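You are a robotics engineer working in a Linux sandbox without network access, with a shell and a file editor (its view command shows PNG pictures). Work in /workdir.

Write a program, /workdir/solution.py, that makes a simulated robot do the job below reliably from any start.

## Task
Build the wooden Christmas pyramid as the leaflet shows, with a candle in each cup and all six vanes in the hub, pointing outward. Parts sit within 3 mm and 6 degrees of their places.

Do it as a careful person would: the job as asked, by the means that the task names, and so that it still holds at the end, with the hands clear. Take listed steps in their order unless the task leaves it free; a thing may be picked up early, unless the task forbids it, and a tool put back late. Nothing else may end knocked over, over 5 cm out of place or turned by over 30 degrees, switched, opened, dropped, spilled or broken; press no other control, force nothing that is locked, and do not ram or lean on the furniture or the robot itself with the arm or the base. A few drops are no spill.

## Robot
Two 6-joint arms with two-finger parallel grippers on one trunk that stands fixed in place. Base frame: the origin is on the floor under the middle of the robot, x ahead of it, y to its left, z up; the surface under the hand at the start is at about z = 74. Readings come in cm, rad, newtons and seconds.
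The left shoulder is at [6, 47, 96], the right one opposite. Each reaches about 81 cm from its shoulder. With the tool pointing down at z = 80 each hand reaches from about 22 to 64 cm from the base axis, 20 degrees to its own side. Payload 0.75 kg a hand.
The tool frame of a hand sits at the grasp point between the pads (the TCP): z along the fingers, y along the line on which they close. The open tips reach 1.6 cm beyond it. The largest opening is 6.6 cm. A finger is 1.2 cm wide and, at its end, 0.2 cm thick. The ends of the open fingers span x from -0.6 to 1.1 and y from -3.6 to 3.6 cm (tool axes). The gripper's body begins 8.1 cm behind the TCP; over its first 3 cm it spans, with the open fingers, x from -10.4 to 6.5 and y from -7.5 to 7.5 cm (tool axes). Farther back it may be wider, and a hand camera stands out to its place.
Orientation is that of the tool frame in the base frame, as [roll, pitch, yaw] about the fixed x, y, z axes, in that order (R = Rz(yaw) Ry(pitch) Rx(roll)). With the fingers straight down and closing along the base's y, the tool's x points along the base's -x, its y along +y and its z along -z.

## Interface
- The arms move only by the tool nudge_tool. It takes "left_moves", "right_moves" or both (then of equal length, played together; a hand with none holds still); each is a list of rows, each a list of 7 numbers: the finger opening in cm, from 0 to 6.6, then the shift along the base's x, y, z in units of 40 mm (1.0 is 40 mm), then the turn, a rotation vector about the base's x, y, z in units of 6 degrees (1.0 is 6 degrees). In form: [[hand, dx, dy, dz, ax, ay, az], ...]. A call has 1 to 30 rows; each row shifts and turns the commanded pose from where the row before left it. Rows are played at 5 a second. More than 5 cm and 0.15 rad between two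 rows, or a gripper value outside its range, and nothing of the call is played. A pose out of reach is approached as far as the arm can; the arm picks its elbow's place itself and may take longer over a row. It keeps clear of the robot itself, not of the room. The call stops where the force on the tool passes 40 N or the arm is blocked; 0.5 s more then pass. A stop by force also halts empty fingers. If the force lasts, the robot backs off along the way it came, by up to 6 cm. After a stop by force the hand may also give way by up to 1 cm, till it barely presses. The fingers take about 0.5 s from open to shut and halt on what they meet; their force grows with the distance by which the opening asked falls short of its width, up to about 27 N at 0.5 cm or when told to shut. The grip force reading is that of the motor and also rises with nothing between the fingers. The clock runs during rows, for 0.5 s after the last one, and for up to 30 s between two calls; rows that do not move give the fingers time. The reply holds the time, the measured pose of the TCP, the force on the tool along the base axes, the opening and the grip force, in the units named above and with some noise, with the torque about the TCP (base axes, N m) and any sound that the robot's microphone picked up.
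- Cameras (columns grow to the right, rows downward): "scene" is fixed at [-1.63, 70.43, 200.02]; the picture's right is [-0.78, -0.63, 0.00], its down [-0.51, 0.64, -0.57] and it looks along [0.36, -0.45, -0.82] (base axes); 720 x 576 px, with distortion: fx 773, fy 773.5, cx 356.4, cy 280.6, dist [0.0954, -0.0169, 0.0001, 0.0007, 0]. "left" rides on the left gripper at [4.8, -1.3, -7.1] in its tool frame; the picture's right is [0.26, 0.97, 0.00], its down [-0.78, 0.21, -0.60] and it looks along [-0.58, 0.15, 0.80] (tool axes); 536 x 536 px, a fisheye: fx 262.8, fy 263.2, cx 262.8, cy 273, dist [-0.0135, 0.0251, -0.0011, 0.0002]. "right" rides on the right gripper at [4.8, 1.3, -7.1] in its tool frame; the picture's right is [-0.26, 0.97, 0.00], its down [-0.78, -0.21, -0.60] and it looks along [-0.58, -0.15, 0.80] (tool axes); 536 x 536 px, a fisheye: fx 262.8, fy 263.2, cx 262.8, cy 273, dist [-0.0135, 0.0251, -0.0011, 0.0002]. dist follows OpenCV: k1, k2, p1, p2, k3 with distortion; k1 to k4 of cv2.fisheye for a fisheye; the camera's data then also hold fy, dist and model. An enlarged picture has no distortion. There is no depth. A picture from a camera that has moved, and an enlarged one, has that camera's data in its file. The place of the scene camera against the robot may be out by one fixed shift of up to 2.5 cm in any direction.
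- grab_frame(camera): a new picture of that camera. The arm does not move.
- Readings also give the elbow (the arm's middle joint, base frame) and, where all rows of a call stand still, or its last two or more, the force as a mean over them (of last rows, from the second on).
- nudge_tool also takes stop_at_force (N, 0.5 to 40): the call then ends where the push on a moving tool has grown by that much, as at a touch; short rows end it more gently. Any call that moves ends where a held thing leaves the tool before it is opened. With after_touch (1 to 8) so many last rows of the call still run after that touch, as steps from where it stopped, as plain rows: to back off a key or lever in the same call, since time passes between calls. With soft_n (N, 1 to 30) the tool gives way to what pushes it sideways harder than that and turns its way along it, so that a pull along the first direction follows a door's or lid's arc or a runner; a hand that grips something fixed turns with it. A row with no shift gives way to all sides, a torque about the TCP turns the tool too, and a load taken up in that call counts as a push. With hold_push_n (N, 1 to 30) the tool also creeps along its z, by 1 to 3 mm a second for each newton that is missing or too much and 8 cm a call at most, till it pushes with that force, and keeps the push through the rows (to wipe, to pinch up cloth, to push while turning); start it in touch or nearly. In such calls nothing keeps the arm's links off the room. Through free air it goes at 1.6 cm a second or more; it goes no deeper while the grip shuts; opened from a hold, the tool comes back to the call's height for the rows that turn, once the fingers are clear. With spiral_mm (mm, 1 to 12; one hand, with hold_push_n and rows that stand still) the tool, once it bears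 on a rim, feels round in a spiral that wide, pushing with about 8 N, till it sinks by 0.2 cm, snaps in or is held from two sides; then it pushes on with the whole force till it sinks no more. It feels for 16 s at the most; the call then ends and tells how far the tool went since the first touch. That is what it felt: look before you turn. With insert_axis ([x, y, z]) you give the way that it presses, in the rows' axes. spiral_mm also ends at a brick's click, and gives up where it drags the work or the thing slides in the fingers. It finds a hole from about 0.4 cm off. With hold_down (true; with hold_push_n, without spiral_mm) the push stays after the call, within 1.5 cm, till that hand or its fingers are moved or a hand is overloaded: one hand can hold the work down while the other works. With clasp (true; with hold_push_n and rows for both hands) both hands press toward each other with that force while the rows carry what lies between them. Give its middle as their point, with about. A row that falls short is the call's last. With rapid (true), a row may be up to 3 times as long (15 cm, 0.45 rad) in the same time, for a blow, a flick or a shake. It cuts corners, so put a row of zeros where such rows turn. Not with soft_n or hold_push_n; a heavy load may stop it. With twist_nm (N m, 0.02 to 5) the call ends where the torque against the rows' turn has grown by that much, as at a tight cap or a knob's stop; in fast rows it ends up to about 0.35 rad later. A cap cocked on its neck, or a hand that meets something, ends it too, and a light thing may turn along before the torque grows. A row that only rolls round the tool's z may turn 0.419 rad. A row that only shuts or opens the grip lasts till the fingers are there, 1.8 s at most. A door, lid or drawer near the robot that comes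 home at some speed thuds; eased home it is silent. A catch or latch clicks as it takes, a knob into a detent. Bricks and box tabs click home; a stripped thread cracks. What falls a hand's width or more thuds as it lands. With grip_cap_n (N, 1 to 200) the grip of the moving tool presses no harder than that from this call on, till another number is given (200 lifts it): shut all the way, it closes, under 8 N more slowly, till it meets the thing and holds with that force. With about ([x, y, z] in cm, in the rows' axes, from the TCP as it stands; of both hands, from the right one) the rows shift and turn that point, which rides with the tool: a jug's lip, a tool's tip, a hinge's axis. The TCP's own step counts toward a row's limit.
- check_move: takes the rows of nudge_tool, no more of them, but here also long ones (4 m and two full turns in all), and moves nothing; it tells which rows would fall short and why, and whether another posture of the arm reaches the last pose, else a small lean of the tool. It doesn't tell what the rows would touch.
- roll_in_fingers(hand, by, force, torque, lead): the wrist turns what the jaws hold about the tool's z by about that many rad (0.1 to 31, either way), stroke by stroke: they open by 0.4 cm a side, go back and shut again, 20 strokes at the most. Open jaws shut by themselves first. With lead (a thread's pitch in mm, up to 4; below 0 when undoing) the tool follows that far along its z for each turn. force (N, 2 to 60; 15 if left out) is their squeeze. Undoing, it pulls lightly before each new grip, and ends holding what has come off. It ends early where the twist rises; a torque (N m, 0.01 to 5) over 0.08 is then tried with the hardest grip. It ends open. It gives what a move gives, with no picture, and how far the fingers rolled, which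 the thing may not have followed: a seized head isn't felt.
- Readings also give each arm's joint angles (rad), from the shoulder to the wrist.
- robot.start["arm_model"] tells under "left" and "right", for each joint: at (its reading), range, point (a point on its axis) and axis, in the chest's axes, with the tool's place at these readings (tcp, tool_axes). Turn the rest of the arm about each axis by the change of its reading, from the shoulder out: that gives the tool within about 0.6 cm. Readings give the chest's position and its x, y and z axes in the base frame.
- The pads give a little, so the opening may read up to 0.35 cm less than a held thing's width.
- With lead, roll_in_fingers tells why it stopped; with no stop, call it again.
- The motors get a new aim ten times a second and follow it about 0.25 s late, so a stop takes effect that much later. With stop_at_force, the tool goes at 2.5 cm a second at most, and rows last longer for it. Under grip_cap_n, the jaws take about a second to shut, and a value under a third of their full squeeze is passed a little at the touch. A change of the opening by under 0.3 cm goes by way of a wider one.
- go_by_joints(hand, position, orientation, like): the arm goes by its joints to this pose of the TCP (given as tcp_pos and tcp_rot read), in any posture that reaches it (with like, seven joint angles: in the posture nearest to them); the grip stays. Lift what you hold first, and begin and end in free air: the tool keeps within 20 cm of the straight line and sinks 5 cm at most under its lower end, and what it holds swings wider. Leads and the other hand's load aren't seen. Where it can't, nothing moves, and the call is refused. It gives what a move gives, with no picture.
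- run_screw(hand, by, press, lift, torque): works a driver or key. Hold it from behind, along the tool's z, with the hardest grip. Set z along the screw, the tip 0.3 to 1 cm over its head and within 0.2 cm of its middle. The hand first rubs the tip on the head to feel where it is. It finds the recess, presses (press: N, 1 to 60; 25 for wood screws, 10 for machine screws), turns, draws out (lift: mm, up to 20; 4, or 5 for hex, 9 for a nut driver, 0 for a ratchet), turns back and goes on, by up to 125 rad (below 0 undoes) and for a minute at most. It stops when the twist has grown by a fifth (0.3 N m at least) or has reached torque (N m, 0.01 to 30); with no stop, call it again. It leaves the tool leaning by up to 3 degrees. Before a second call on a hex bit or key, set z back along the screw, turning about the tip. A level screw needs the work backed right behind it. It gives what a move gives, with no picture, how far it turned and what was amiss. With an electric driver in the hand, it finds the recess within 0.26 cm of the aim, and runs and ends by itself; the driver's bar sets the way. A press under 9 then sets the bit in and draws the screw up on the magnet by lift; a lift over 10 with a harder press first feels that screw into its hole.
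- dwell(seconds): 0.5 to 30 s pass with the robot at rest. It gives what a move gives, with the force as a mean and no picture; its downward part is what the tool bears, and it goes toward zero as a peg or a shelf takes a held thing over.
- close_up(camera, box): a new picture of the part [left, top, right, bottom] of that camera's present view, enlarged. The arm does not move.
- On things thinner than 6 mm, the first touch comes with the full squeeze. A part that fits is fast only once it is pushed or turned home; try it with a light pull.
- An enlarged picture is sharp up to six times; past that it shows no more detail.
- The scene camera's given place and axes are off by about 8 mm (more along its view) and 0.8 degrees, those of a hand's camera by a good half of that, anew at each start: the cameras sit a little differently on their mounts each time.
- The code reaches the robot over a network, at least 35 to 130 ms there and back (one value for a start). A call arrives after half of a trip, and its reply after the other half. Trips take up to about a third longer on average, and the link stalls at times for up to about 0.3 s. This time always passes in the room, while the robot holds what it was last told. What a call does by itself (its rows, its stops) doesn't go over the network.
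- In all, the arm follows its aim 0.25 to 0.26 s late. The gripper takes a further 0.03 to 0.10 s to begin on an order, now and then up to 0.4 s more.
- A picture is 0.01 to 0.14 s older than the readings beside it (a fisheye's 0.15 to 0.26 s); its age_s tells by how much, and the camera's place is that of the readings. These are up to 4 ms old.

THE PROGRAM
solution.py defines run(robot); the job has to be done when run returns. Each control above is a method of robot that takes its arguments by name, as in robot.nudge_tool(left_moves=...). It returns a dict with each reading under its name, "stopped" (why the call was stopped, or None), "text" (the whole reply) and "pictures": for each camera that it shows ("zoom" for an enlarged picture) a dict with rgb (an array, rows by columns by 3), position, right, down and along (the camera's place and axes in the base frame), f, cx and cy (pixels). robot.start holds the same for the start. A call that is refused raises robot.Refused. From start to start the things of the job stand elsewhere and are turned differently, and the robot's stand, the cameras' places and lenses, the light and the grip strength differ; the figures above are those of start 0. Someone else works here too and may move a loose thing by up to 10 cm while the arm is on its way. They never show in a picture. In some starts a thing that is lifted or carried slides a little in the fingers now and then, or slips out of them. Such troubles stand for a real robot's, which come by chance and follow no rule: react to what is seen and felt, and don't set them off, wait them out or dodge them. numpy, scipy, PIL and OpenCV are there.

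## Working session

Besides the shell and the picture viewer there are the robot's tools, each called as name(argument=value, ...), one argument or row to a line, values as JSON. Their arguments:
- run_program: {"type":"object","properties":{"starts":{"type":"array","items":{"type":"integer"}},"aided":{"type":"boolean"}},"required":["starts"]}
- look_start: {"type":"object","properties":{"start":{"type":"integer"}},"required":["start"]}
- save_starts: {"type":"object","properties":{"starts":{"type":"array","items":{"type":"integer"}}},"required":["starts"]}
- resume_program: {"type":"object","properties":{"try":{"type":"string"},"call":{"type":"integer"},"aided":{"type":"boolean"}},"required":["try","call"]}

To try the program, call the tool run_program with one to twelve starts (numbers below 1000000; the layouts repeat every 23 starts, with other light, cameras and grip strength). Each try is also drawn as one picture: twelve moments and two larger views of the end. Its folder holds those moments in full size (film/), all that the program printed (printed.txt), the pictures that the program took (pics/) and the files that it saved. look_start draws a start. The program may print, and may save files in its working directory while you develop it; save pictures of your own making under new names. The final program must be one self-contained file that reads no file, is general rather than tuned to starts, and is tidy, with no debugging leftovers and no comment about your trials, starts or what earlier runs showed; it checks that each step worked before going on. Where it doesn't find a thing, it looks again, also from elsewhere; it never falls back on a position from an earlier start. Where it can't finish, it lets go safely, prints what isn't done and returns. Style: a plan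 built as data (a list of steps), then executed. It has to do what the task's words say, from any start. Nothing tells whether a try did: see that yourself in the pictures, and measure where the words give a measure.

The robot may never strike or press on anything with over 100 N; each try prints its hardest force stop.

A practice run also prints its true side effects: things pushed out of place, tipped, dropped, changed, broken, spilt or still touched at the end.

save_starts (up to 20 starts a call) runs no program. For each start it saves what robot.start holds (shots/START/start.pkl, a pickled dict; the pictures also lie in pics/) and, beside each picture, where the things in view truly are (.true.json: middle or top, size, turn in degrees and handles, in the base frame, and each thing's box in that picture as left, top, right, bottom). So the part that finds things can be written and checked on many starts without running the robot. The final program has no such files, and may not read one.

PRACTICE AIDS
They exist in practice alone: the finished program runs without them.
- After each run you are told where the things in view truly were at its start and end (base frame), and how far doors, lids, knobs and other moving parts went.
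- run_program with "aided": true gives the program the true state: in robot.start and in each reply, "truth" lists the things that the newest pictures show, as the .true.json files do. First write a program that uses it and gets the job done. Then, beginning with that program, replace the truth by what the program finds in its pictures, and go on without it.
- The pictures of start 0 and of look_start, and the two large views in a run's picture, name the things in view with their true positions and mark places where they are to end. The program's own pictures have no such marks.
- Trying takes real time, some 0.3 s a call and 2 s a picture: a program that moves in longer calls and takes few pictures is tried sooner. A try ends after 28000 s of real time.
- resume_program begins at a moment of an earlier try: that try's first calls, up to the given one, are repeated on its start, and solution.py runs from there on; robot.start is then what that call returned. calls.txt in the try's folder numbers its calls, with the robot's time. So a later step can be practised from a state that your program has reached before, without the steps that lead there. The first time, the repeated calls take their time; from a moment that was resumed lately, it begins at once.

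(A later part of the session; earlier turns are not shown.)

View /workdir/runs/029_start103/film.png

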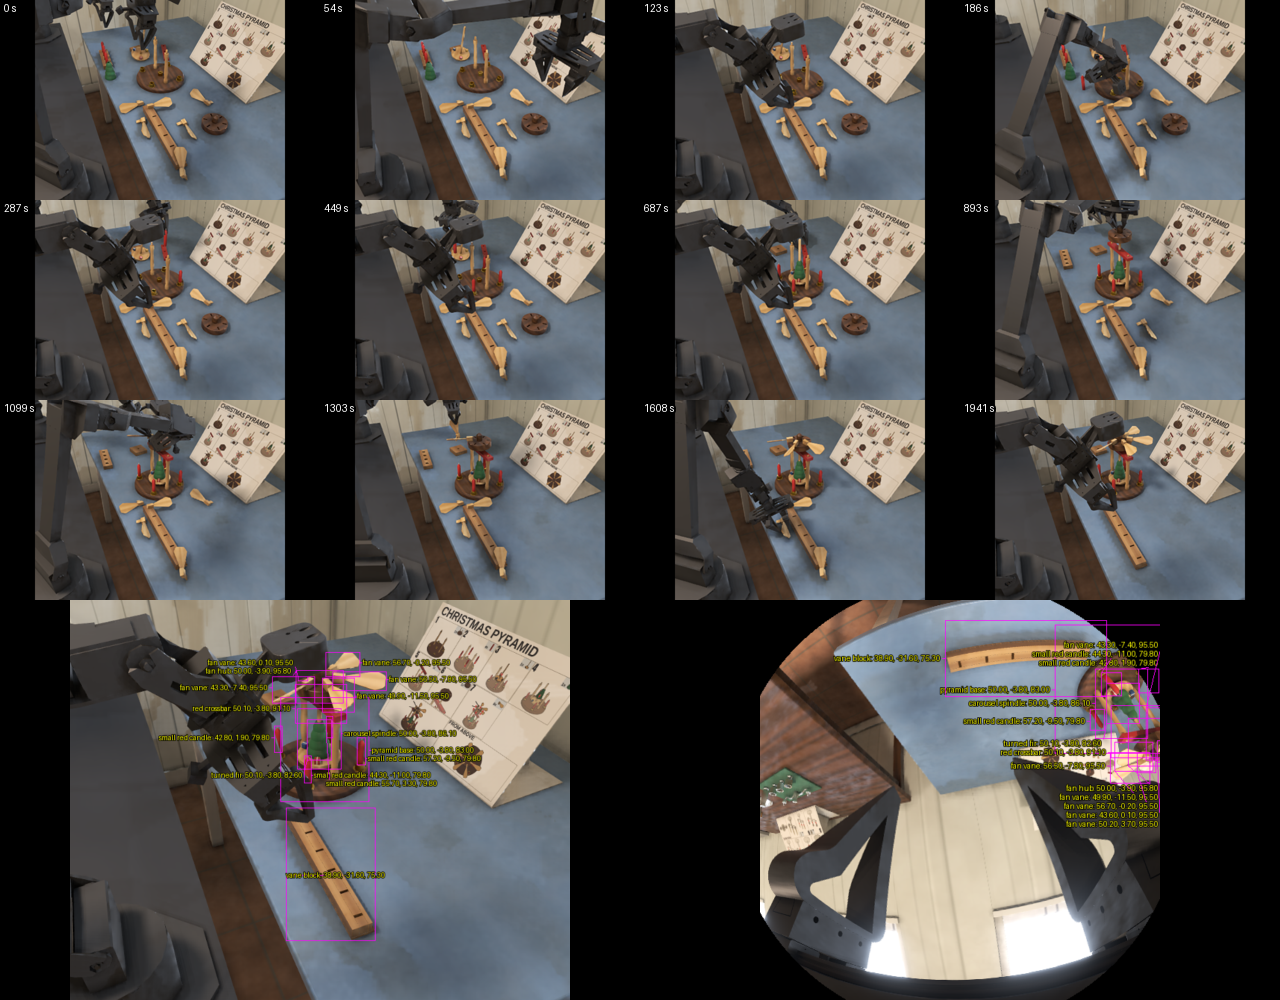

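run_program(
  starts=[115,116,117,118,119,120,121,122,123,124,125,136],
)

```text
start 115: the program ran to its end; ended at 3382 s after 1760 calls; force stops 0; side effects: none; picture: runs/030_start115/film.png
truly, at the start (base frame, cm): pyramid base middle [51.9, 6.3, 83.0], turned -102.0 degrees; small red candle middle [35.3, 35.8, 78.1], turned -97.0 degrees; small red candle middle [34.8, 31.8, 78.1], turned -97.0 degrees; small red candle middle [34.3, 27.9, 78.1], turned -97.0 degrees; small red candle middle [33.8, 23.9, 78.1], turned -97.0 degrees; carousel spindle middle [43.1, 35.7, 83.4], turned -73.0 degrees; turned fir middle [60.2, 24.9, 78.0], turned -69.0 degrees; red crossbar middle [69.0, 39.8, 74.6], turned 152.0 degrees; fan hub middle [55.5, -17.7, 76.6], turned -89.0 degrees; fan vane middle [41.2, -11.1, 76.6], turned -2.0 degrees; fan vane middle [41.1, -16.1, 76.6], turned -2.0 degrees; fan vane middle [58.9, -28.5, 75.0], turned 35.0 degrees; fan vane middle [31.7, -28.4, 75.9], turned -62.0 degrees; fan vane middle [47.2, -30.5, 75.0], turned -23.0 degrees; fan vane middle [46.9, -46.0, 75.0], turned 50.0 degrees; vane block middle [36.6, -23.5, 75.3], turned -92.0 degrees
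truly, at the end (base frame, cm): pyramid base middle [51.9, 6.3, 83.0], turned -102.0 degrees; small red candle middle [59.7, 11.3, 79.8], turned -56.0 degrees; small red candle middle [56.9, -1.4, 79.8], turned -88.0 degrees; small red candle middle [47.0, 14.1, 79.8], turned -105.0 degrees; small red candle middle [44.2, 1.3, 79.8], turned 177.0 degrees; carousel spindle middle [52.0, 6.4, 86.1], turned 96.0 degrees; turned fir middle [52.1, 6.3, 82.6], turned -17.0 degrees; red crossbar middle [52.0, 6.3, 91.1], turned 78.0 degrees; fan hub middle [52.2, 6.5, 95.8], turned 23.0 degrees; fan vane middle [46.1, 10.9, 95.7], turned 144.0 degrees; fan vane middle [53.3, 13.9, 95.3], turned 81.0 degrees; fan vane middle [58.3, 1.9, 95.3], turned -37.0 degrees; fan vane middle [31.7, -28.4, 75.9], turned -62.0 degrees; fan vane middle [59.2, 9.3, 95.1], turned 22.0 degrees; fan vane middle [51.3, -1.1, 95.7], turned -97.0 degrees; candle block middle [34.7, 29.7, 75.0], turned -97.0 degrees
Setback: the vane is not where it was
Setback: the vane is nowhere to be seen
Setback: the vane is not where it was
Setback: the vane is nowhere to be seen
Setback: the vane is not where it was
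Setback: the vane is not where it was
Setback: the vane is not where it was
Setback: the vane is not where it was
Setback: the vane is not where it was
Setback: the vane is nowhere to be seen
Setback: the vane is not where it was
Setback: the vane is not where it was
Setback: the vane is not where it was
Setback: the vane is not where it was
Setback: the vane is not where it was
Setback: the vane is nowhere to be seen
Setback: the vane is not where it was
Setback: the vane is not where it was
Setback: the vane has moved
Setback: the vane is not where it was
Setback: the vane is nowhere to be seen
Setback: the vane is not where it was
Setback: the vane is nowhere to be seen
Setback: the vane is not where it was
Setback: the vane is not where it was
Setback: the vane is nowhere to be seen
Setback: the vane is not where it was
Setback: the vane is nowhere to be seen
Setback: the vane is not where it was
Not done: vane 6 in the hub

start 116: the program ran to its end; ended at 1800 s after 1249 calls; force stops 0; side effects: none; picture: runs/030_start116/film.png
truly, at the start (base frame, cm): pyramid base middle [52.9, 11.3, 83.0], turned -167.0 degrees; small red candle middle [32.8, 41.7, 78.1], turned -74.0 degrees; small red candle middle [33.9, 37.8, 78.1], turned -74.0 degrees; small red candle middle [35.0, 34.0, 78.1], turned -74.0 degrees; small red candle middle [36.1, 30.1, 78.1], turned -74.0 degrees; carousel spindle middle [50.3, 43.9, 84.4], turned -89.0 degrees; turned fir middle [63.3, 30.7, 78.0], turned -76.0 degrees; red crossbar middle [67.5, 45.6, 74.6], turned -149.0 degrees; fan hub middle [64.5, -9.1, 76.6], turned -3.0 degrees; fan vane middle [46.8, -11.7, 75.0], turned 90.0 degrees; fan vane middle [34.2, 18.9, 75.0], turned -110.0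 degrees; fan vane middle [32.7, -32.8, 75.0], turned -101.0 degrees; fan vane middle [35.8, -6.6, 76.0], turned -96.0 degrees; fan vane middle [57.1, -21.1, 75.0], turned -178.0 degrees; fan vane middle [43.2, -34.5, 75.3], turned 85.0 degrees; candle block middle [34.5, 35.9, 75.0], turned -74.0 degrees
truly, at the end (base frame, cm): pyramid base middle [48.1, 12.5, 83.0], turned -159.0 degrees; small red candle middle [44.3, 4.1, 79.8], turned -39.0 degrees; small red candle middle [56.5, 8.6, 79.8], turned 6.0 degrees; small red candle middle [52.0, 20.8, 79.8], turned -115.0 degrees; small red candle middle [39.8, 16.3, 79.8], turned -40.0 degrees; carousel spindle middle [48.2, 12.5, 86.1], turned -120.0 degrees; turned fir middle [48.1, 12.4, 82.6], turned -116.0 degrees; red crossbar middle [48.2, 12.5, 91.1], turned -159.0 degrees; fan hub middle [48.2, 12.5, 95.8], turned -121.0 degrees; fan vane middle [52.0, 5.9, 95.5], turned -61.0 degrees; fan vane middle [44.6, 19.1, 95.5], turned 118.0 degrees; fan vane middle [40.6, 12.5, 95.5], turned 179.0 degrees; fan vane middle [44.3, 6.0, 95.5], turned -121.0 degrees; fan vane middle [55.8, 12.4, 95.5], turned -1.0 degrees; fan vane middle [52.2, 18.9, 95.5], turned 58.0 degrees; candle block middle [34.4, 35.8, 75.0], turned -74.0 degrees
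Setback: no free way for the right arm
Setback: the left arm fell short
The pyramid is built.

start 117: the program ran to its end; ended at 1904 s after 1254 calls; force stops 0; side effects: none; picture: runs/030_start117/film.png
truly, at the start (base frame, cm): pyramid base middle [57.2, 16.5, 83.0], turned -87.0 degrees; small red candle middle [41.2, 44.8, 78.1], turned -81.0 degrees; small red candle middle [41.9, 40.8, 78.1], turned -81.0 degrees; small red candle middle [42.5, 36.9, 78.1], turned -81.0 degrees; small red candle middle [43.1, 32.9, 78.1], turned -81.0 degrees; carousel spindle middle [55.9, 59.5, 83.4], turned -160.0 degrees; turned fir middle [60.1, 36.7, 78.0], turned -21.0 degrees; red crossbar middle [75.9, 36.8, 74.6], turned -91.0 degrees; fan hub middle [68.2, -13.3, 76.6], turned -43.0 degrees; fan vane middle [36.6, -15.3, 75.0], turned -100.0 degrees; fan vane middle [52.0, -1.0, 75.0], turned -51.0 degrees; fan vane middle [38.6, 13.2, 75.0], turned 95.0 degrees; fan vane middle [52.5, -33.1, 75.0], turned -124.0 degrees; fan vane middle [54.3, -14.0, 75.0], turned -97.0 degrees; fan vane middle [45.8, -23.8, 76.6], turned 0.0 degrees; vane block middle [41.6, -11.3, 75.3], turned -90.0 degrees
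truly, at the end (base frame, cm): pyramid base middle [53.6, 17.9, 83.0], turned -80.0 degrees; small red candle middle [48.4, 10.3, 79.8], turned -138.0 degrees; small red candle middle [61.2, 12.6, 79.8], turned 100.0 degrees; small red candle middle [58.9, 25.4, 79.8], turned 10.0 degrees; small red candle middle [46.0, 23.1, 79.8], turned -93.0 degrees; carousel spindle middle [53.6, 17.8, 86.1], turned 116.0 degrees; turned fir middle [53.6, 17.9, 82.6], turned 26.0 degrees; red crossbar middle [53.7, 17.8, 91.1], turned -80.0 degrees; fan hub middle [53.6, 17.9, 95.8], turned -68.0 degrees; fan vane middle [50.9, 25.0, 95.5], turned 110.0 degrees; fan vane middle [49.0, 11.9, 95.5], turned -128.0 degrees; fan vane middle [61.1, 16.9, 95.5], turned -8.0 degrees; fan vane middle [58.3, 23.8, 95.5], turned 51.0 degrees; fan vane middle [56.5, 10.9, 95.5], turned -68.0 degrees; fan vane middle [46.1, 18.9, 95.5], turned 173.0 degrees; candle block middle [42.2, 38.8, 75.0], turned -81.0 degrees
Setback: the right arm stopped in row 1 (right hand): the held thing left the tool; the commanded pose is now the measured one
The pyramid is built.

start 118: the program ran to its end; ended at 1902 s after 1318 calls; force stops 0; side effects: none; picture: runs/030_start118/film.png
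truly, at the start (base frame, cm): pyramid base middle [59.5, 11.7, 83.0], turned -103.0 degrees; small red candle middle [39.1, 44.3, 78.1], turned -95.0 degrees; small red candle middle [38.8, 40.3, 78.1], turned -95.0 degrees; small red candle middle [38.5, 36.3, 78.1], turned -95.0 degrees; small red candle middle [38.2, 32.3, 78.1], turned -95.0 degrees; carousel spindle middle [49.9, 52.9, 83.9], turned -22.0 degrees; turned fir middle [41.2, 9.0, 78.0], turned -88.0 degrees; red crossbar middle [57.0, 30.5, 74.6], turned -18.0 degrees; fan hub middle [58.3, -21.9, 76.6], turned -70.0 degrees; fan vane middle [56.2, -13.3, 75.0], turned 174.0 degrees; fan vane middle [44.5, -5.6, 76.6], turned 0.0 degrees; fan vane middle [44.4, -10.6, 76.6], turned 0.0 degrees; fan vane middle [48.2, -25.4, 75.0], turned -83.0 degrees; fan vane middle [60.7, -35.7, 75.0], turned -52.0 degrees; fan vane middle [47.0, -43.7, 75.0], turned -124.0 degrees; vane block middle [40.2, -13.1, 75.3], turned -90.0 degrees
truly, at the end (base frame, cm): pyramid base middle [56.1, 11.7, 83.0], turned -111.0 degrees; small red candle middle [59.8, 3.4, 79.8], turned 159.0 degrees; small red candle middle [64.5, 15.4, 79.8], turned -81.0 degrees; small red candle middle [52.4, 20.2, 79.8], turned -83.0 degrees; small red candle middle [47.7, 8.0, 79.8], turned -141.0 degrees; carousel spindle middle [56.1, 11.7, 86.1], turned -134.0 degrees; turned fir middle [56.1, 11.7, 82.6], turned -37.0 degrees; red crossbar middle [56.2, 11.7, 91.1], turned -111.0 degrees; fan hub middle [56.1, 11.7, 95.8], turned 30.0 degrees; fan vane middle [62.7, 15.4, 95.5], turned 29.0 degrees; fan vane middle [56.3, 19.3, 95.5], turned 88.0 degrees; fan vane middle [49.5, 15.5, 95.5], turned 150.0 degrees; fan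 vane middle [62.6, 7.9, 95.5], turned -30.0 degrees; fan vane middle [56.0, 4.1, 95.5], turned -90.0 degrees; fan vane middle [49.5, 7.9, 95.5], turned -150.0 degrees; candle block middle [38.8, 38.3, 75.0], turned -94.0 degrees
The pyramid is built.

start 119: the program ran to its end; ended at 1824 s after 1221 calls; force stops 0; side effects: none; picture: runs/030_start119/film.png
truly, at the start (base frame, cm): pyramid base middle [48.3, 2.4, 83.0], turned -90.0 degrees; small red candle middle [39.4, 40.8, 78.1], turned -96.0 degrees; small red candle middle [39.0, 36.9, 78.1], turned -96.0 degrees; small red candle middle [38.5, 32.9, 78.1], turned -96.0 degrees; small red candle middle [38.1, 28.9, 78.1], turned -96.0 degrees; carousel spindle middle [57.7, 42.9, 83.9], turned -80.0 degrees; turned fir middle [48.1, 21.7, 78.0], turned 7.0 degrees; red crossbar middle [58.7, 24.7, 74.6], turned 110.0 degrees; fan hub middle [61.0, -15.7, 76.6], turned -171.0 degrees; fan vane middle [31.4, 16.3, 75.0], turned -130.0 degrees; fan vane middle [32.3, -9.2, 76.0], turned 98.0 degrees; fan vane middle [32.4, -49.7, 75.0], turned 138.0 degrees; fan vane middle [48.0, -27.1, 75.0], turned -11.0 degrees; fan vane middle [33.5, -24.0, 76.6], turned -4.0 degrees; fan vane middle [49.8, -43.6, 75.0], turned -31.0 degrees; vane block middle [29.9, -16.2, 75.3], turned -94.0 degrees
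truly, at the end (base frame, cm): pyramid base middle [48.3, 2.4, 83.0], turned -90.0 degrees; small red candle middle [54.8, 8.9, 79.8], turned -29.0 degrees; small red candle middle [41.9, -4.1, 79.8], turned 60.0 degrees; small red candle middle [41.8, 8.9, 79.8], turned -148.0 degrees; small red candle middle [54.9, -4.0, 79.8], turned -180.0 degrees; carousel spindle middle [48.4, 2.4, 86.1], turned 122.0 degrees; turned fir middle [48.4, 2.4, 82.6], turned 110.0 degrees; red crossbar middle [48.3, 2.5, 91.1], turned 90.0 degrees; fan hub middle [48.4, 2.5, 95.8], turned -88.0 degrees; fan vane middle [41.9, -1.6, 95.5], turned -148.0 degrees; fan vane middle [55.1, -1.0, 95.5], turned -28.0 degrees; fan vane middle [48.2, 10.0, 95.5], turned 90.0 degrees; fan vane middle [54.8, 6.4, 95.5], turned 31.0 degrees; fan vane middle [48.6, -5.1, 95.5], turned -88.0 degrees; fan vane middle [41.6, 6.0, 95.5], turned 152.0 degrees; candle block middle [38.8, 34.9, 75.0], turned -97.0 degrees
Setback: the crossbar is not where it was
Setback: the right arm stopped in row 12 (right hand): the held thing left the tool; the commanded pose is now the measured one
The pyramid is built.

start 120: the program ran to its end; ended at 1866 s after 1235 calls; force stops 0; side effects: none; picture: runs/030_start120/film.png
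truly, at the start (base frame, cm): pyramid base middle [54.5, 0.4, 83.0], turned 19.0 degrees; small red candle middle [34.6, 28.9, 78.1], turned -84.0 degrees; small red candle middle [35.0, 25.0, 78.1], turned -84.0 degrees; small red candle middle [35.4, 21.0, 78.1], turned -84.0 degrees; small red candle middle [35.9, 17.0, 78.1], turned -84.0 degrees; carousel spindle middle [49.2, 41.6, 83.9], turned 66.0 degrees; turned fir middle [55.5, 20.8, 78.0], turned 65.0 degrees; red crossbar middle [70.9, 22.7, 74.6], turned -8.0 degrees; fan hub middle [46.5, -22.9, 76.6], turned 96.0 degrees; fan vane middle [33.3, -4.3, 75.0], turned 46.0 degrees; fan vane middle [59.8, -32.2, 75.0], turned -105.0 degrees; fan vane middle [31.6, -40.2, 75.0], turned -112.0 degrees; fan vane middle [41.2, -31.5, 76.6], turned 0.0 degrees; fan vane middle [31.1, -26.7, 75.0], turned 75.0 degrees; fan vane middle [57.7, -42.9, 75.0], turned -23.0 degrees; vane block middle [37.0, -29.0, 75.3], turned -90.0 degrees
truly, at the end (base frame, cm): pyramid base middle [54.5, 0.4, 83.0], turned 19.0 degrees; small red candle middle [46.3, 4.5, 79.8], turned -56.0 degrees; small red candle middle [62.8, -3.6, 79.8], turned -176.0 degrees; small red candle middle [50.5, -7.8, 79.8], turned -58.0 degrees; small red candle middle [58.6, 8.7, 79.8], turned -163.0 degrees; carousel spindle middle [54.5, 0.5, 86.1], turned -39.0 degrees; turned fir middle [54.5, 0.4, 82.6], turned -10.0 degrees; red crossbar middle [54.6, 0.4, 91.1], turned -161.0 degrees; fan hub middle [54.5, 0.4, 95.8], turned -47.0 degrees; fan vane middle [56.7, 7.7, 95.5], turned 73.0 degrees; fan vane middle [59.7, -5.0, 95.5], turned -46.0 degrees; fan vane middle [47.1, -1.3, 95.5], turned -167.0 degrees; fan vane middle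 [49.3, 6.0, 95.5], turned 133.0 degrees; fan vane middle [52.5, -6.9, 95.5], turned -104.0 degrees; fan vane middle [61.9, 2.2, 95.5], turned 13.0 degrees; vane block middle [37.1, -29.0, 75.3], turned -90.0 degrees
The pyramid is built.

start 121: the program ran to its end; ended at 1669 s after 1117 calls; force stops 0; side effects: none; picture: runs/030_start121/film.png
truly, at the start (base frame, cm): pyramid base middle [50.9, 13.4, 83.0], turned -78.0 degrees; small red candle middle [28.8, 43.2, 78.1], turned -73.0 degrees; small red candle middle [30.0, 39.4, 78.1], turned -73.0 degrees; small red candle middle [31.1, 35.6, 78.1], turned -73.0 degrees; small red candle middle [32.3, 31.7, 78.1], turned -73.0 degrees; carousel spindle middle [58.3, 59.3, 83.9], turned -169.0 degrees; turned fir middle [51.3, 36.7, 78.0], turned 22.0 degrees; red crossbar middle [64.0, 45.9, 74.6], turned 0.0 degrees; fan hub middle [49.9, -11.6, 76.6], turned -66.0 degrees; fan vane middle [29.1, 13.1, 75.0], turned -164.0 degrees; fan vane middle [36.2, -6.5, 76.6], turned 0.0 degrees; fan vane middle [36.2, -11.5, 76.6], turned 0.0 degrees; fan vane middle [27.9, -31.7, 75.0], turned -95.0 degrees; fan vane middle [36.2, -21.5, 76.6], turned 0.0 degrees; fan vane middle [51.6, -25.7, 75.0], turned -7.0 degrees; vane block middle [32.0, -14.0, 75.3], turned -90.0 degrees
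truly, at the end (base frame, cm): pyramid base middle [50.9, 13.4, 83.0], turned -78.0 degrees; small red candle middle [43.2, 18.4, 79.8], turned -77.0 degrees; small red candle middle [45.9, 5.7, 79.8], turned -175.0 degrees; small red candle middle [58.6, 8.3, 79.8], turned 177.0 degrees; small red candle middle [56.0, 21.0, 79.8], turned 37.0 degrees; carousel spindle middle [50.9, 13.3, 86.1], turned 140.0 degrees; turned fir middle [51.0, 13.3, 82.6], turned -16.0 degrees; red crossbar middle [51.0, 13.4, 91.1], turned -78.0 degrees; fan hub middle [50.9, 13.4, 95.8], turned 179.0 degrees; fan vane middle [47.3, 20.1, 95.5], turned 119.0 degrees; fan vane middle [54.6, 6.8, 95.5], turned -61.0 degrees; fan vane middle [47.1, 6.9, 95.5], turned -121.0 degrees; fan vane middle [58.5, 13.2, 95.5], turned -1.0 degrees; fan vane middle [43.4, 13.5, 95.5], turned 179.0 degrees; fan vane middle [54.8, 19.9, 95.5], turned 59.0 degrees; candle block middle [30.7, 37.4, 75.0], turned -74.0 degrees
Setback: the hub is not where it was
The pyramid is built.

start 122: the program ran to its end; ended at 1843 s after 1222 calls; force stops 0; side effects: none; picture: runs/030_start122/film.png
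truly, at the start (base frame, cm): pyramid base middle [55.8, 2.8, 83.0], turned -89.0 degrees; small red candle middle [33.7, 35.2, 78.1], turned -78.0 degrees; small red candle middle [34.5, 31.3, 78.1], turned -78.0 degrees; small red candle middle [35.4, 27.4, 78.1], turned -78.0 degrees; small red candle middle [36.3, 23.5, 78.1], turned -78.0 degrees; carousel spindle middle [49.2, 41.8, 83.9], turned 141.0 degrees; turned fir middle [32.1, 9.8, 78.0], turned -159.0 degrees; red crossbar middle [65.3, 31.5, 74.6], turned -134.0 degrees; fan hub middle [58.2, -18.2, 76.6], turned -53.0 degrees; fan vane middle [35.0, -7.7, 75.0], turned 133.0 degrees; fan vane middle [44.4, -19.7, 75.0], turned 97.0 degrees; fan vane middle [43.0, -49.1, 75.0], turned -2.0 degrees; fan vane middle [41.2, -31.5, 76.6], turned 0.0 degrees; fan vane middle [62.8, -33.8, 75.0], turned 109.0 degrees; fan vane middle [37.5, -43.3, 76.0], turned 0.0 degrees; candle block middle [35.0, 29.4, 75.0], turned -78.0 degrees
truly, at the end (base frame, cm): pyramid base middle [55.9, 2.8, 83.0], turned -89.0 degrees; small red candle middle [49.3, 9.2, 79.8], turned -148.0 degrees; small red candle middle [62.3, 9.4, 79.8], turned 169.0 degrees; small red candle middle [62.6, -3.6, 79.8], turned -90.0 degrees; small red candle middle [49.6, -3.9, 79.8], turned 151.0 degrees; carousel spindle middle [56.0, 2.8, 86.1], turned 38.0 degrees; turned fir middle [56.0, 2.8, 82.6], turned -6.0 degrees; red crossbar middle [56.0, 2.8, 91.1], turned 91.0 degrees; fan hub middle [55.9, 2.8, 95.8], turned 134.0 degrees; fan vane middle [58.1, 10.1, 95.5], turned 74.0 degrees; fan vane middle [53.9, -4.5, 95.5], turned -106.0 degrees; fan vane middle [63.3, 4.6, 95.5], turned 14.0 degrees; fan vane middle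 [50.7, 8.3, 95.5], turned 134.0 degrees; fan vane middle [61.2, -2.6, 95.5], turned -46.0 degrees; fan vane middle [48.7, 0.8, 95.5], turned -163.0 degrees; candle block middle [35.0, 29.3, 75.0], turned -78.0 degrees
The pyramid is built.

start 123: the program ran to its end; ended at 1684 s after 1163 calls; force stops 0; side effects: none; picture: runs/030_start123/film.png
truly, at the start (base frame, cm): pyramid base middle [51.1, -3.3, 83.0], turned 90.0 degrees; small red candle middle [27.9, 29.2, 78.1], turned -78.0 degrees; small red candle middle [28.8, 25.3, 78.1], turned -78.0 degrees; small red candle middle [29.7, 21.4, 78.1], turned -78.0 degrees; small red candle middle [30.5, 17.5, 78.1], turned -78.0 degrees; carousel spindle middle [38.2, 24.6, 83.4], turned 103.0 degrees; turned fir middle [30.6, -2.9, 78.0], turned 42.0 degrees; red crossbar middle [58.3, 24.1, 74.6], turned 53.0 degrees; fan hub middle [57.5, -26.9, 76.6], turned -75.0 degrees; fan vane middle [41.7, -20.1, 75.0], turned -177.0 degrees; fan vane middle [30.7, -13.6, 75.0], turned 177.0 degrees; fan vane middle [26.3, -34.9, 75.0], turned 86.0 degrees; fan vane middle [45.4, -29.6, 75.0], turned -13.0 degrees; fan vane middle [48.8, -41.0, 75.0], turned -10.0 degrees; fan vane middle [34.7, -44.8, 75.3], turned 93.0 degrees; vane block middle [32.0, -34.0, 75.3], turned -90.0 degrees
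truly, at the end (base frame, cm): pyramid base middle [51.1, -3.3, 83.0], turned 90.0 degrees; small red candle middle [57.7, -9.8, 79.8], turned -105.0 degrees; small red candle middle [57.7, 3.2, 79.8], turned 105.0 degrees; small red candle middle [44.6, -9.8, 79.8], turned 167.0 degrees; small red candle middle [44.7, 3.2, 79.8], turned -75.0 degrees; carousel spindle middle [51.1, -3.3, 86.1], turned -38.0 degrees; turned fir middle [51.1, -3.2, 82.6], turned -73.0 degrees; red crossbar middle [51.2, -3.3, 91.1], turned -90.0 degrees; fan hub middle [51.2, -3.3, 95.8], turned -166.0 degrees; fan vane middle [49.3, -10.6, 95.5], turned -104.0 degrees; fan vane middle [53.3, 4.0, 95.5], turned 74.0 degrees; fan vane middle [43.8, -5.1, 95.5], turned -166.0 degrees; fan vane middle [56.5, -8.8, 95.5], turned -46.0 degrees; fan vane middle [58.5, -1.5, 95.5], turned 14.0 degrees; fan vane middle [45.9, 2.1, 95.5], turned 134.0 degrees; vane block middle [32.0, -34.0, 75.3], turned -90.0 degrees
Setback: no free way for the left arm
The pyramid is built.

start 124: the program ran to its end; ended at 1947 s after 1294 calls; force stops 0; side effects: none; picture: runs/030_start124/film.png
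truly, at the start (base frame, cm): pyramid base middle [54.2, -1.1, 83.0], turned 174.0 degrees; small red candle middle [33.9, 25.2, 78.1], turned -84.0 degrees; small red candle middle [34.3, 21.2, 78.1], turned -84.0 degrees; small red candle middle [34.8, 17.3, 78.1], turned -84.0 degrees; small red candle middle [35.2, 13.3, 78.1], turned -84.0 degrees; carousel spindle middle [47.8, 43.6, 83.9], turned 152.0 degrees; turned fir middle [32.7, 34.2, 78.0], turned -80.0 degrees; red crossbar middle [69.9, 21.2, 74.6], turned -103.0 degrees; fan hub middle [62.8, -20.8, 76.6], turned -88.0 degrees; fan vane middle [34.3, 1.9, 75.0], turned 137.0 degrees; fan vane middle [49.8, -21.1, 75.0], turned 102.0 degrees; fan vane middle [56.6, -48.7, 75.0], turned -13.0 degrees; fan vane middle [63.5, -36.1, 75.0], turned -51.0 degrees; fan vane middle [39.8, -31.9, 76.6], turned 10.0 degrees; fan vane middle [40.7, -36.8, 76.6], turned 10.0 degrees; candle block middle [34.5, 19.3, 75.0], turned -84.0 degrees
truly, at the end (base frame, cm): pyramid base middle [54.3, -1.2, 83.0], turned 174.0 degrees; small red candle middle [61.4, 4.6, 79.8], turned 23.0 degrees; small red candle middle [48.5, 5.9, 79.8], turned -97.0 degrees; small red candle middle [47.2, -7.1, 79.8], turned 32.0 degrees; small red candle middle [60.1, -8.3, 79.8], turned -110.0 degrees; carousel spindle middle [54.3, -1.2, 86.1], turned 57.0 degrees; turned fir middle [54.3, -1.3, 82.6], turned -11.0 degrees; red crossbar middle [54.3, -1.3, 91.1], turned 174.0 degrees; fan hub middle [54.3, -1.3, 95.8], turned -80.0 degrees; fan vane middle [61.4, -3.8, 95.5], turned -20.0 degrees; fan vane middle [55.8, -8.7, 95.5], turned -77.0 degrees; fan vane middle [48.5, -6.1, 95.5], turned -140.0 degrees; fan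 vane middle [47.2, 1.3, 95.5], turned 160.0 degrees; fan vane middle [52.9, 6.2, 95.5], turned 100.0 degrees; fan vane middle [60.1, 3.6, 95.5], turned 40.0 degrees; vane block middle [34.4, -25.2, 75.3], turned -79.0 degrees
Setback: the right arm has met something
Setback: the base is nowhere to be seen
Setback: the base is not where it was
The pyramid is built.

start 125: the program ran to its end; ended at 2376 s after 1226 calls; force stops 0; side effects: pyr candle2 on the floor; picture: runs/030_start125/film.png
truly, at the start (base frame, cm): pyramid base middle [54.8, 9.0, 83.0], turned -90.0 degrees; small red candle middle [36.2, 43.8, 78.1], turned -92.0 degrees; small red candle middle [36.0, 39.8, 78.1], turned -92.0 degrees; small red candle middle [35.8, 35.8, 78.1], turned -92.0 degrees; small red candle middle [35.7, 31.8, 78.1], turned -92.0 degrees; carousel spindle middle [35.4, 55.7, 83.9], turned -81.0 degrees; turned fir middle [38.4, 24.0, 78.0], turned -42.0 degrees; red crossbar middle [54.4, 30.0, 74.6], turned -18.0 degrees; fan hub middle [60.0, -13.9, 76.6], turned 137.0 degrees; fan vane middle [32.2, -4.8, 75.0], turned -99.0 degrees; fan vane middle [37.6, 7.6, 75.0], turned -47.0 degrees; fan vane middle [41.9, -18.5, 76.6], turned 0.0 degrees; fan vane middle [54.0, -36.6, 75.0], turned -110.0 degrees; fan vane middle [41.8, -28.5, 76.6], turned 0.0 degrees; fan vane middle [30.6, -28.5, 75.0], turned 79.0 degrees; candle block middle [35.9, 37.8, 75.0], turned -92.0 degrees
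truly, at the end (base frame, cm): pyramid base middle [54.9, 9.1, 83.0], turned -89.0 degrees; small red candle middle [48.4, 2.5, 79.8], turned -74.0 degrees; small red candle middle [61.5, 2.7, 79.8], turned 119.0 degrees; small red candle middle [21.2, 13.3, 0.7], turned -50.0 degrees; small red candle middle [61.3, 15.6, 79.8], turned -15.0 degrees; carousel spindle middle [35.4, 55.7, 83.9], turned -81.0 degrees; turned fir middle [38.4, 24.0, 78.0], turned -42.0 degrees; red crossbar middle [54.4, 30.0, 74.6], turned -18.0 degrees; fan hub middle [60.0, -13.9, 76.6], turned 137.0 degrees; fan vane middle [32.2, -4.9, 75.0], turned -99.0 degrees; fan vane middle [37.6, 7.6, 75.0], turned -47.0 degrees; fan vane middle [41.9, -18.5, 76.6], turned 0.0 degrees; fan vane middle [54.0, -36.6, 75.0], turned -110.0 degrees; fan vane middle [41.8, -28.5, 76.6], turned 0.0 degrees; fan vane middle [30.6, -28.5, 75.0], turned 79.0 degrees; candle block middle [35.9, 37.8, 75.0], turned -93.0 degrees
Setback: the candle is not where it was
Setback: the candle is not where it was
Setback: the candle is nowhere to be seen
Setback: the candle is not where it was
Setback: the candle is nowhere to be seen
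Setback: the candle is not where it was
Setback: the candle is nowhere to be seen
Setback: the candle is not where it was
Setback: the candle is nowhere to be seen
Setback: the candle is not where it was
Setback: the candle is nowhere to be seen
Setback: the candle is not where it was
Setback: the candle is nowhere to be seen
Setback: the candle is not where it was
Setback: the candle is nowhere to be seen
Setback: the candle is not where it was
Setback: the candle is nowhere to be seen
Setback: the candle is not where it was
Setback: the candle is nowhere to be seen
Setback: the candle is not where it was
Setback: the candle is nowhere to be seen
Setback: the candle is not where it was
Setback: the candle is nowhere to be seen
Setback: the candle is not where it was
Setback: the candle is nowhere to be seen
Setback: the candle is not where it was
Setback: the candle is nowhere to be seen
Setback: the candle is not where it was
Setback: the candle is nowhere to be seen
Setback: the candle is not where it was
Setback: the candle is nowhere to be seen
Setback: the candle is not where it was
Setback: the candle is nowhere to be seen
Setback: the candle is not where it was
Setback: the candle is nowhere to be seen
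Setback: the candle is not where it was
Setback: the candle is nowhere to be seen
Not done: candle 4 in a cup, spindle in the bearing, fir over the spindle, crossbar on the posts, hub on the spindle, vane 1 in the hub, vane 2 in the hub, vane 3 in the hub, vane 4 in the hub, vane 5 in the hub, vane 6 in the hub

start 136: the program ran to its end; ended at 1816 s after 1205 calls; force stops 0; side effects: none; picture: runs/030_start136/film.png
truly, at the start (base frame, cm): pyramid base middle [49.8, -5.7, 83.0], turned 80.0 degrees; small red candle middle [34.0, 30.8, 78.1], turned -94.0 degrees; small red candle middle [33.8, 26.8, 78.1], turned -94.0 degrees; small red candle middle [33.5, 22.8, 78.1], turned -94.0 degrees; small red candle middle [33.2, 18.8, 78.1], turned -94.0 degrees; carousel spindle middle [47.4, 25.5, 84.4], turned -96.0 degrees; turned fir middle [39.2, 39.4, 78.0], turned -53.0 degrees; red crossbar middle [53.8, 16.6, 74.6], turned 178.0 degrees; fan hub middle [30.4, -12.1, 76.6], turned 85.0 degrees; fan vane middle [25.5, -27.8, 75.0], turned 87.0 degrees; fan vane middle [30.5, 1.7, 75.0], turned -62.0 degrees; fan vane middle [53.9, -57.6, 75.0], turned -129.0 degrees; fan vane middle [41.0, -41.9, 75.0], turned -178.0 degrees; fan vane middle [50.8, -25.6, 75.0], turned 100.0 degrees; fan vane middle [28.1, -48.5, 75.0], turned -92.0 degrees; candle block middle [33.6, 24.8, 75.0], turned -94.0 degrees
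truly, at the end (base frame, cm): pyramid base middle [49.8, -5.7, 83.0], turned 80.0 degrees; small red candle middle [42.3, -10.9, 79.8], turned 111.0 degrees; small red candle middle [57.4, -0.5, 79.8], turned 110.0 degrees; small red candle middle [55.1, -13.2, 79.8], turned -56.0 degrees; small red candle middle [44.6, 1.9, 79.8], turned -102.0 degrees; carousel spindle middle [49.8, -5.7, 86.1], turned 19.0 degrees; turned fir middle [49.8, -5.6, 82.6], turned -165.0 degrees; red crossbar middle [49.9, -5.7, 91.1], turned 80.0 degrees; fan hub middle [49.9, -5.7, 95.8], turned -178.0 degrees; fan vane middle [46.5, -12.5, 95.5], turned -116.0 degrees; fan vane middle [53.4, 1.0, 95.5], turned 62.0 degrees; fan vane middle [54.0, -12.1, 95.5], turned -57.0 degrees; fan vane middle [42.3, -6.0, 95.5], turned -178.0 degrees; fan vane middle [57.4, -5.4, 95.5], turned 2.0 degrees; fan vane middle [45.8, 0.7, 95.5], turned 122.0 degrees; vane block middle [32.5, -34.0, 75.3], turned -88.0 degrees
The pyramid is built.
```

```bash
cd /workdir && cp solution.py bak/solution_030.py && cat src/70_search.py src/40_view.py
```

```text
# ---------------------------------------------------------------- finding things

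def on_table(shape, T, choice=None):
    """The resting pose nearest to T, of the first so many."""
    rest = min(shape.rests[:choice], key=lambda rest: abs(place(rest, shape.middle)[2] - place(T, shape.middle)[2])
               + 3 * (abs(rest[2, 2] - T[2, 2]) if shape.round else norm(rest[2, :3] - T[2, :3])))
    M = T[:3, :3] @ rest[:3, :3].T
    if shape.round and abs(rest[2, 2]) < 0.99:
        M = np.outer(T[:3, 2], rest[:3, 2])
    rest = pose(about_z(np.arctan2(M[1, 0] - M[0, 1], M[0, 0] + M[1, 1]))) @ rest
    return shifted(rest, (place(T, shape.middle) - place(rest, shape.middle)) * [1, 1, 0])


def lookalikes(shape, T):
    """Poses with much the same outline: the base may be turned by a quarter, a vane rolled about its length."""
    if shape is SHAPES["base"]:
        return [T, T @ pose(about_z(90 * DEG))]
    rolls = np.arange(4 if shape is SHAPES["vane"] else 1) * 90 * DEG
    return [T @ BLADE @ pose(turn(X * roll)) @ inverse(BLADE) for roll in rolls]


class Search:
    """Looks in a set of views for things that the known ones do not explain."""

    CORNER, CELL, COUNTS = np.array([14, -84, TABLE]), 0.4, np.array([230, 420, 70])

    def __init__(self, views, known):
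        self.views, self.known, self.grids = views, known, {}
        reds = [body for body in known if body[0].colour in (RED, DARK)]
        self.masks = [view.uncovered(known + view.robot) | view.uncovered(reds) & (view.materials[RED] > 128)
                      for view in views]
        self.floor = self.CORNER + np.stack(np.meshgrid(range(92), range(168), 0, indexing="ij"), -1)[:, :, 0]

    def votes(self, points, colour):
        """How many views show the colour at each point, and how many see the point at all."""
        return sum(np.array(view.votes(points, colour, mask), np.float32) for view, mask in zip(self.views, self.masks))

    def share(self, shape, T, colour):
        """How much of a body's place shows this colour."""
        yes, every = self.votes(place(T, shape.skin[:, :3] - 0.12 * shape.skin[:, 3:6]), colour)
        return yes.sum() / (every.sum() + 1)

    def nearness(self, points, limit):
        """Each point's distance from the known things, up to the limit."""
        distances = np.full(len(points), limit)
        for shape, T in self.known:
            local = unplace(T, points)
            near = shape.beyond(local) < limit
            distances[near] = np.minimum(distances[near], shape.distances(local[near]))
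        return distances

    def filled(self, points, colour):
        """From 0 to 1: how surely there is something of this colour at each point; below 0 inside known things."""
        if colour not in self.grids:
            self.grids[colour] = np.full(self.COUNTS.prod(), -128, np.int8)
        grid = self.grids[colour]
        cells = np.moveaxis(((points - self.CORNER) / self.CELL).astype(int), -1, 0)
        cells = np.ravel_multi_index(tuple(cells), self.COUNTS, mode="clip")
        new = np.unique(cells[grid[cells] == -128])
        centres = self.CORNER + (np.c_[np.unravel_index(new, self.COUNTS)] + 0.5) * self.CELL
        yes, every = self.votes(centres, colour)
        grid[new] = np.where(self.nearness(centres, 0.0) < -0.2, -30, 100 * (yes + 0.2) / (3 * every - 2 * yes + 0.7))
        return grid[cells] / 100 * (points[..., 2] > TABLE - 0.3)

    def table_outline(self):
        yes, every = self.votes(self.floor, BLUE)
        blue = cv2.morphologyEx((yes > 0.5 * every).astype(np.uint8), cv2.MORPH_OPEN, np.ones((2, 2)))
        labels = cv2.connectedComponents(blue)[1]
        areas = np.bincount(labels.ravel(), blue.ravel())
        top = areas[labels] > 0.12 * areas.max()
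        return ConvexHull(self.floor[top][:, :2]).equations

    def scores(self, shape, R, p):
        """For a stack of poses: how well the shape is filled and the air beside it empty."""
        skin = shape.skin[np.random.default_rng(0).permutation(len(shape.skin))]
        kinds = skin[:, 6] * 2 + (np.abs(skin[:, 5]) > 0.7)
        skin = np.vstack([skin[kinds == kind][:40] for kind in np.unique(kinds)])
        total = 0
        for colour in np.unique(skin[:, 6]).astype(int):
            points, normals = np.split(skin[skin[:, 6] == colour, :6], 2, axis=1)
            air = points + (0.7 + shape.radius / 25) * normals
            inner, outer = (np.swapaxes(R @ v.T, 1, 2) + p[:, None] for v in (points - 0.12 * normals, air))
            weights = (shape.distances(air) > 0.4) * (1.01 - (R[:, 2] @ normals.T) ** 2)
            total = total + self.filled(inner, colour).mean(1) - 2 * (inner[..., 2] < TABLE - 0.3).mean(1)
            total = total - 0.7 * (np.maximum(self.filled(outer, colour), 0) * weights).sum(1) / weights.sum(1)
        return total

    def guesses(self, shape, seeds, tilt):
        """Poses that score well, best first, from random trials that lean by about tilt."""
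        def jolt(count, size):
            return Rotation.from_rotvec(RANDOM.normal(0, 1, (count, 3)) * size).as_matrix()

        def distinct(R, middles, scores, count):
            order = np.argsort(-scores)
            keys, kept = np.c_[middles[:, :2] / 3, R[:, :, 2] if shape.round else R[:, :, 0]], []
            while len(order) and len(kept) < count:
                kept.append(order[0])
                order = order[norm(keys[order] - keys[order[0]], axis=1) > 1]
            return kept

        def judged(R, middles):
            return self.scores(shape, R, middles - R @ shape.middle) - 0.1 * tilt * (middles[:, 2] - level)

        count = int(np.clip(30 * len(seeds), 1500, 5000))
        rests = np.array(shape.rests)
        rests = rests[RANDOM.integers(len(rests), size=count)]
        R = jolt(count, [tilt, tilt, 0]) @ jolt(count, 9 * Z) @ rests[:, :3, :3]
        hits = shape.skin[RANDOM.integers(len(shape.skin), size=count), :3]
        middles = seeds[RANDOM.integers(len(seeds), size=count)] + (R @ (shape.middle - hits)[..., None])[..., 0]
        middles[:, 2] = rests[:, 2, :3] @ shape.middle + rests[:, 2, 3] + RANDOM.uniform(0, 4 * tilt, count)
        level = middles[:, 2].mean()
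        best = distinct(R, middles, judged(R, middles), 40)
        R, middles = R[best], middles[best]
        for size in np.geomspace(1, 0.15, 16 if tilt else 8):
            size = size * (np.arange(20 * len(R)) % 20 > 0)[:, None] * [1, 1, 1]
            R = jolt(len(size), size * [tilt / 2, tilt / 2, 0.3]) @ R.repeat(20, 0)
            middles = middles.repeat(20, 0) + RANDOM.normal(0, size * [1, 1, tilt] * (0.4 + shape.radius / 12))
            scores = judged(R, middles)
            best = scores.reshape(-1, 20).argmax(1) + np.arange(0, len(R), 20)
            R, middles, scores = R[best], middles[best], scores[best]
        best = distinct(R, middles, scores, 7)
        return [pose(R[k], middles[k] - R[k] @ shape.middle) for k in best if scores[k] > 0.1]

    def check(self, shape, T, tilt, nested=0.3):
        """Fit the edges in the best views; give a mark from 0 to 1 and the pose."""
        def worth(pair):
            view, mask = pair
            pixels = view.project(unplace(view.T, place(T, shape.cloud)))
            u, v = pixels[view.holds(pixels)].astype(int).T
            return -mask[v, u].sum() / norm(view.T[:3, 3] - T[:3, 3])

        views = [view for view, _ in sorted(zip(self.views, self.masks), key=worth)[:4]]
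        size = 0.3 + shape.radius / 40
        cov = spread([size, size, 0.05 + 0.7 * tilt], [0.008 + 0.3 * tilt] * 2 + [0.7 / shape.radius], T[:3, :3])
        about = adjoint(pose(p=shape.middle))
        found = fit(shape, T, about @ cov @ about.T, views, self.known)
        if found is None or found.seen < 0.25:
            return 0, T
        body, rest = [(shape, found.T)], on_table(shape, found.T)
        room = clearance(body, self.known, 1.5)
        overlap = -min(room + nested, headroom(body) + 0.3, 0)
        floating = ramp(room, 0.5, 1.5) * ramp((place(found.T, shape.middle) - place(rest, shape.middle))[2], 0.6, 1.2)
        bare = max(self.share(shape, found.T, BLUE) - 0.03, 0)
        return found.quality - 0.5 * overlap - 0.4 * floating - 2 * bare, found.T

    def find(self, shape, allowed, likely=()):
        """The best mark and pose for a thing of this shape over the allowed part of the table."""
        def best():
            return max(found, key=lambda pair: pair[0])

        found = [(0, None)]
        for T in likely:
            for tilt in (0, 0.4) if self.share(shape, T, shape.colour) > 0.25 else ():
                mark, twin = self.check(shape, T, tilt, 3)
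                found.append((mark - 0.25 * tilt, twin))
        spots = self.floor[allowed(self.floor)]
        spots = np.vstack([spots + 0.9 * Z, spots + [0.5, 0.5, 2.0], spots + [0.5, 0, 3.5]])
        seeds = spots[self.filled(spots, shape.colour) > 0.45]
        propped = seeds[self.nearness(seeds, 4.0) < 4]
        for enough, (tilt, origins) in product((0.7, 0.62, 0.55), ((0, seeds), (0.6, seeds), (0.6, propped))):
            tilt *= shape.portable
            for T in self.guesses(shape, origins, tilt) if len(origins) and best()[0] < enough else ():
                for twin in lookalikes(shape, T) if best()[0] < 0.7 else ():
                    mark, twin = self.check(shape, twin if tilt else on_table(shape, twin), tilt)
                    found.append((mark - 0.08 * tilt, twin))
        return best()


# ---------------------------------------------------------------- pictures

LENS_RIM, PALM_RIM = 1.03, 0.6


def likeness(rgb):
    """How well colours match each material, along a new last axis."""
    level = np.log(rgb + np.float32(8))
    rg, gb, light = level[..., 0] - level[..., 1], level[..., 1] - level[..., 2], rgb.max(-1)
    return np.stack([
        ramp(rg + gb, 0.12, 0.28) * ramp(rg + 0.4 * gb, 0.05, 0.13) * ramp(gb - rg, -0.2, -0.05),
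        ramp(rg, 0.03, 0.15) * ramp(rg - gb, 0.85, 0.6) * ramp(gb - rg, 0.3, 0.1),
        ramp(rg - gb, 0.22, 0.45) * ramp(rg, 0.22, 0.42),
        ramp(gb - rg, 0.2, 0.4) * ramp(rg, -0.02, -0.12),
        ramp(gb - rg, 0.1, 0.3) * ramp(gb, 0.35, 0.6) * ramp(rg, -0.15, -0.05),
        ramp(light, 100, 70) * ramp(np.abs(rg) + np.abs(gb), 0.5, 0.3),
        ramp(light, 100, 140) * ramp(rg + gb, -0.1, 0) * ramp(rg + gb, 0.6, 0.45),
        ramp(rg + gb, -0.04, -0.12) * ramp(gb, 0.08, 0.03) * ramp(light, 60, 90),
        np.ones_like(rg)], -1)


class View:
    """One picture with its lens and, once situated, the place of its camera."""

    def __init__(self, picture):
        self.arm = self.readings = self.T = self.robot = None
        self.rgb = cv2.GaussianBlur(np.asarray(picture["rgb"], np.float32), (0, 0), 0.7)
        self.size = np.array(self.rgb.shape[1::-1])
        self.focal = np.array([picture["f"], picture.get("fy", picture["f"])])
        self.centre = np.array([picture["cx"], picture["cy"]])
        self.fisheye = picture.get("model") == "fisheye"
        self.dist = picture.get("dist")

    @cached_property
    def materials(self):
        return np.moveaxis(likeness(self.rgb) * 255, -1, 0).astype(np.uint8)

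    def project(self, points):
        """Pixels of points in the camera's axes."""
        flat, depth, k = points[..., :2], points[..., 2:], self.dist
        if self.fisheye:
            r = norm(flat, axis=-1, keepdims=True) + 1e-9
            a = np.arctan2(r, depth)
            flat = flat / r * a * np.polyval([*k[3::-1], 1], np.minimum(a * a, 2.5))
        else:
            flat = flat / np.maximum(depth, 0.01)
            if k is not None:
                r2 = np.minimum((flat * flat).sum(-1, keepdims=True), 1.5)
                skew = np.array([k[3], k[2]])
                flat = flat * (1 + k[0] * r2 + k[1] * r2 * r2 + 2 * (flat @ skew)[..., None]) + r2 * skew
        return flat * self.focal + self.centre

    def holds(self, pixels, border=3):
        inside = ((pixels > border) & (pixels < self.size - 1 - border)).all(-1)
        if self.fisheye:
            angles = (pixels - self.centre) / self.focal
            inside &= (norm(angles, axis=-1) < LENS_RIM) & (angles[..., 1] < PALM_RIM)
        return inside

    def uncovered(self, bodies):
        """The pixels that show none of the bodies."""
        mask = np.ones(self.size[::-1], np.uint8)
        for shape, T in bodies:
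            for hull in shape.hulls:
                if len(hull) <= 16:
                    hull = (hull[:, None] + hull).reshape(-1, 3) / 2
                points = place(inverse(self.T) @ T, hull)
                points = points[points[:, 2] > 0.15 * norm(points, axis=1)]
                if len(points):
                    outline = cv2.convexHull(self.project(points).round().astype(np.int32))
                    cv2.polylines(cv2.fillConvexPoly(mask, outline, 0), [outline], True, 0, 3)
        return mask > 0

    def votes(self, points, colour, mask):
        """How well the colour shows at each point, and whether the point is in view and on the mask."""
        pixels = self.project(unplace(self.T, points).astype(np.float32))
        u, v = np.moveaxis(np.clip(pixels + 0.5, 0, self.size - 1).astype(int), -1, 0)
        seen = self.holds(pixels) & mask[v, u]
        return seen * self.materials[colour][v, u] / 255, seen

    def sample(self, pixels):
        flat = pixels.reshape(len(pixels), -1, 2).astype(np.float32)
        found = cv2.remap(self.rgb, flat, None, cv2.INTER_LINEAR, borderMode=cv2.BORDER_REPLICATE)
        return found.reshape(*pixels.shape[:-1], 3)

    def frames(self, points, along, side):
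        """Pixel, outward normal in the picture and pixels per cm for edge points in the camera's axes."""
        pixels = self.project(points)
        normals = unit(self.project(points + 1e-3 * along) - pixels)[:, ::-1] * [1, -1]
        scale = ((self.project(points + 1e-3 * side) - pixels) * normals).sum(1) * 1e3
        return pixels, normals * np.sign(scale)[:, None], np.abs(scale)

    def edges_near(self, pixels, normals, colour, rim, reach):
        """The likeliest edges on each normal: their offsets in pixels and their weights."""
        steps = np.arange(-reach - 5, reach + 6)
        lines = pixels[:, None] + steps[:, None] * normals[:, None]
        beside = (normals[:, ::-1] * [1, -1])[:, None, None] * np.array([-2.5, -0.8, 0.8, 2.5])[:, None]
        strips = self.sample(lines[:, :, None] + beside)
        profile = strips.mean(2)
        level = uniform_filter1d(profile, 13, axis=1, mode="nearest")[:, 1:-1] + 14

        def contrast(change):
            grey = change.mean(-1, keepdims=True)
            return np.sqrt(grey[..., 0] ** 2 + 3 * ((change - grey) ** 2).sum(-1))

        change = profile[:, 2:] - profile[:, :-2]
        level = level[:, 4:-4]
        before, power, after = (contrast(change[:, 4 + k:change.shape[1] - 4 + k] / level) for k in (-1, 0, 1))
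        askew = contrast((strips[:, 5:-5, 3] - strips[:, 5:-5, 0]) / level) / 2.5
        match = likeness(profile)[np.arange(len(pixels)), :, colour]
        inner, outer = match[:, 2:-8], match[:, 8:-2]
        match = np.where(rim[:, None], inner * (1 - 0.5 * outer), 0.6 * np.minimum(inner, outer))
        match = np.where(colour[:, None] == HOLE, change[:, 4:-4].sum(-1) < 0, match)
        weight = (0.06 + match) * power ** 2 / (power ** 2 + 0.008) * ramp(askew / (power + 1e-6), 0.7, 0.3)
        weight *= (power > before) & (power >= after) & (power > 0.03)
        offset = steps[5:-5] + np.clip((after - before) / (2 * (2 * power - before - after) + 1e-6), -0.5, 0.5)
        best = np.argsort(-weight, axis=1)[:, :4]
        return np.take_along_axis(offset, best, 1), np.take_along_axis(weight, best, 1)
```

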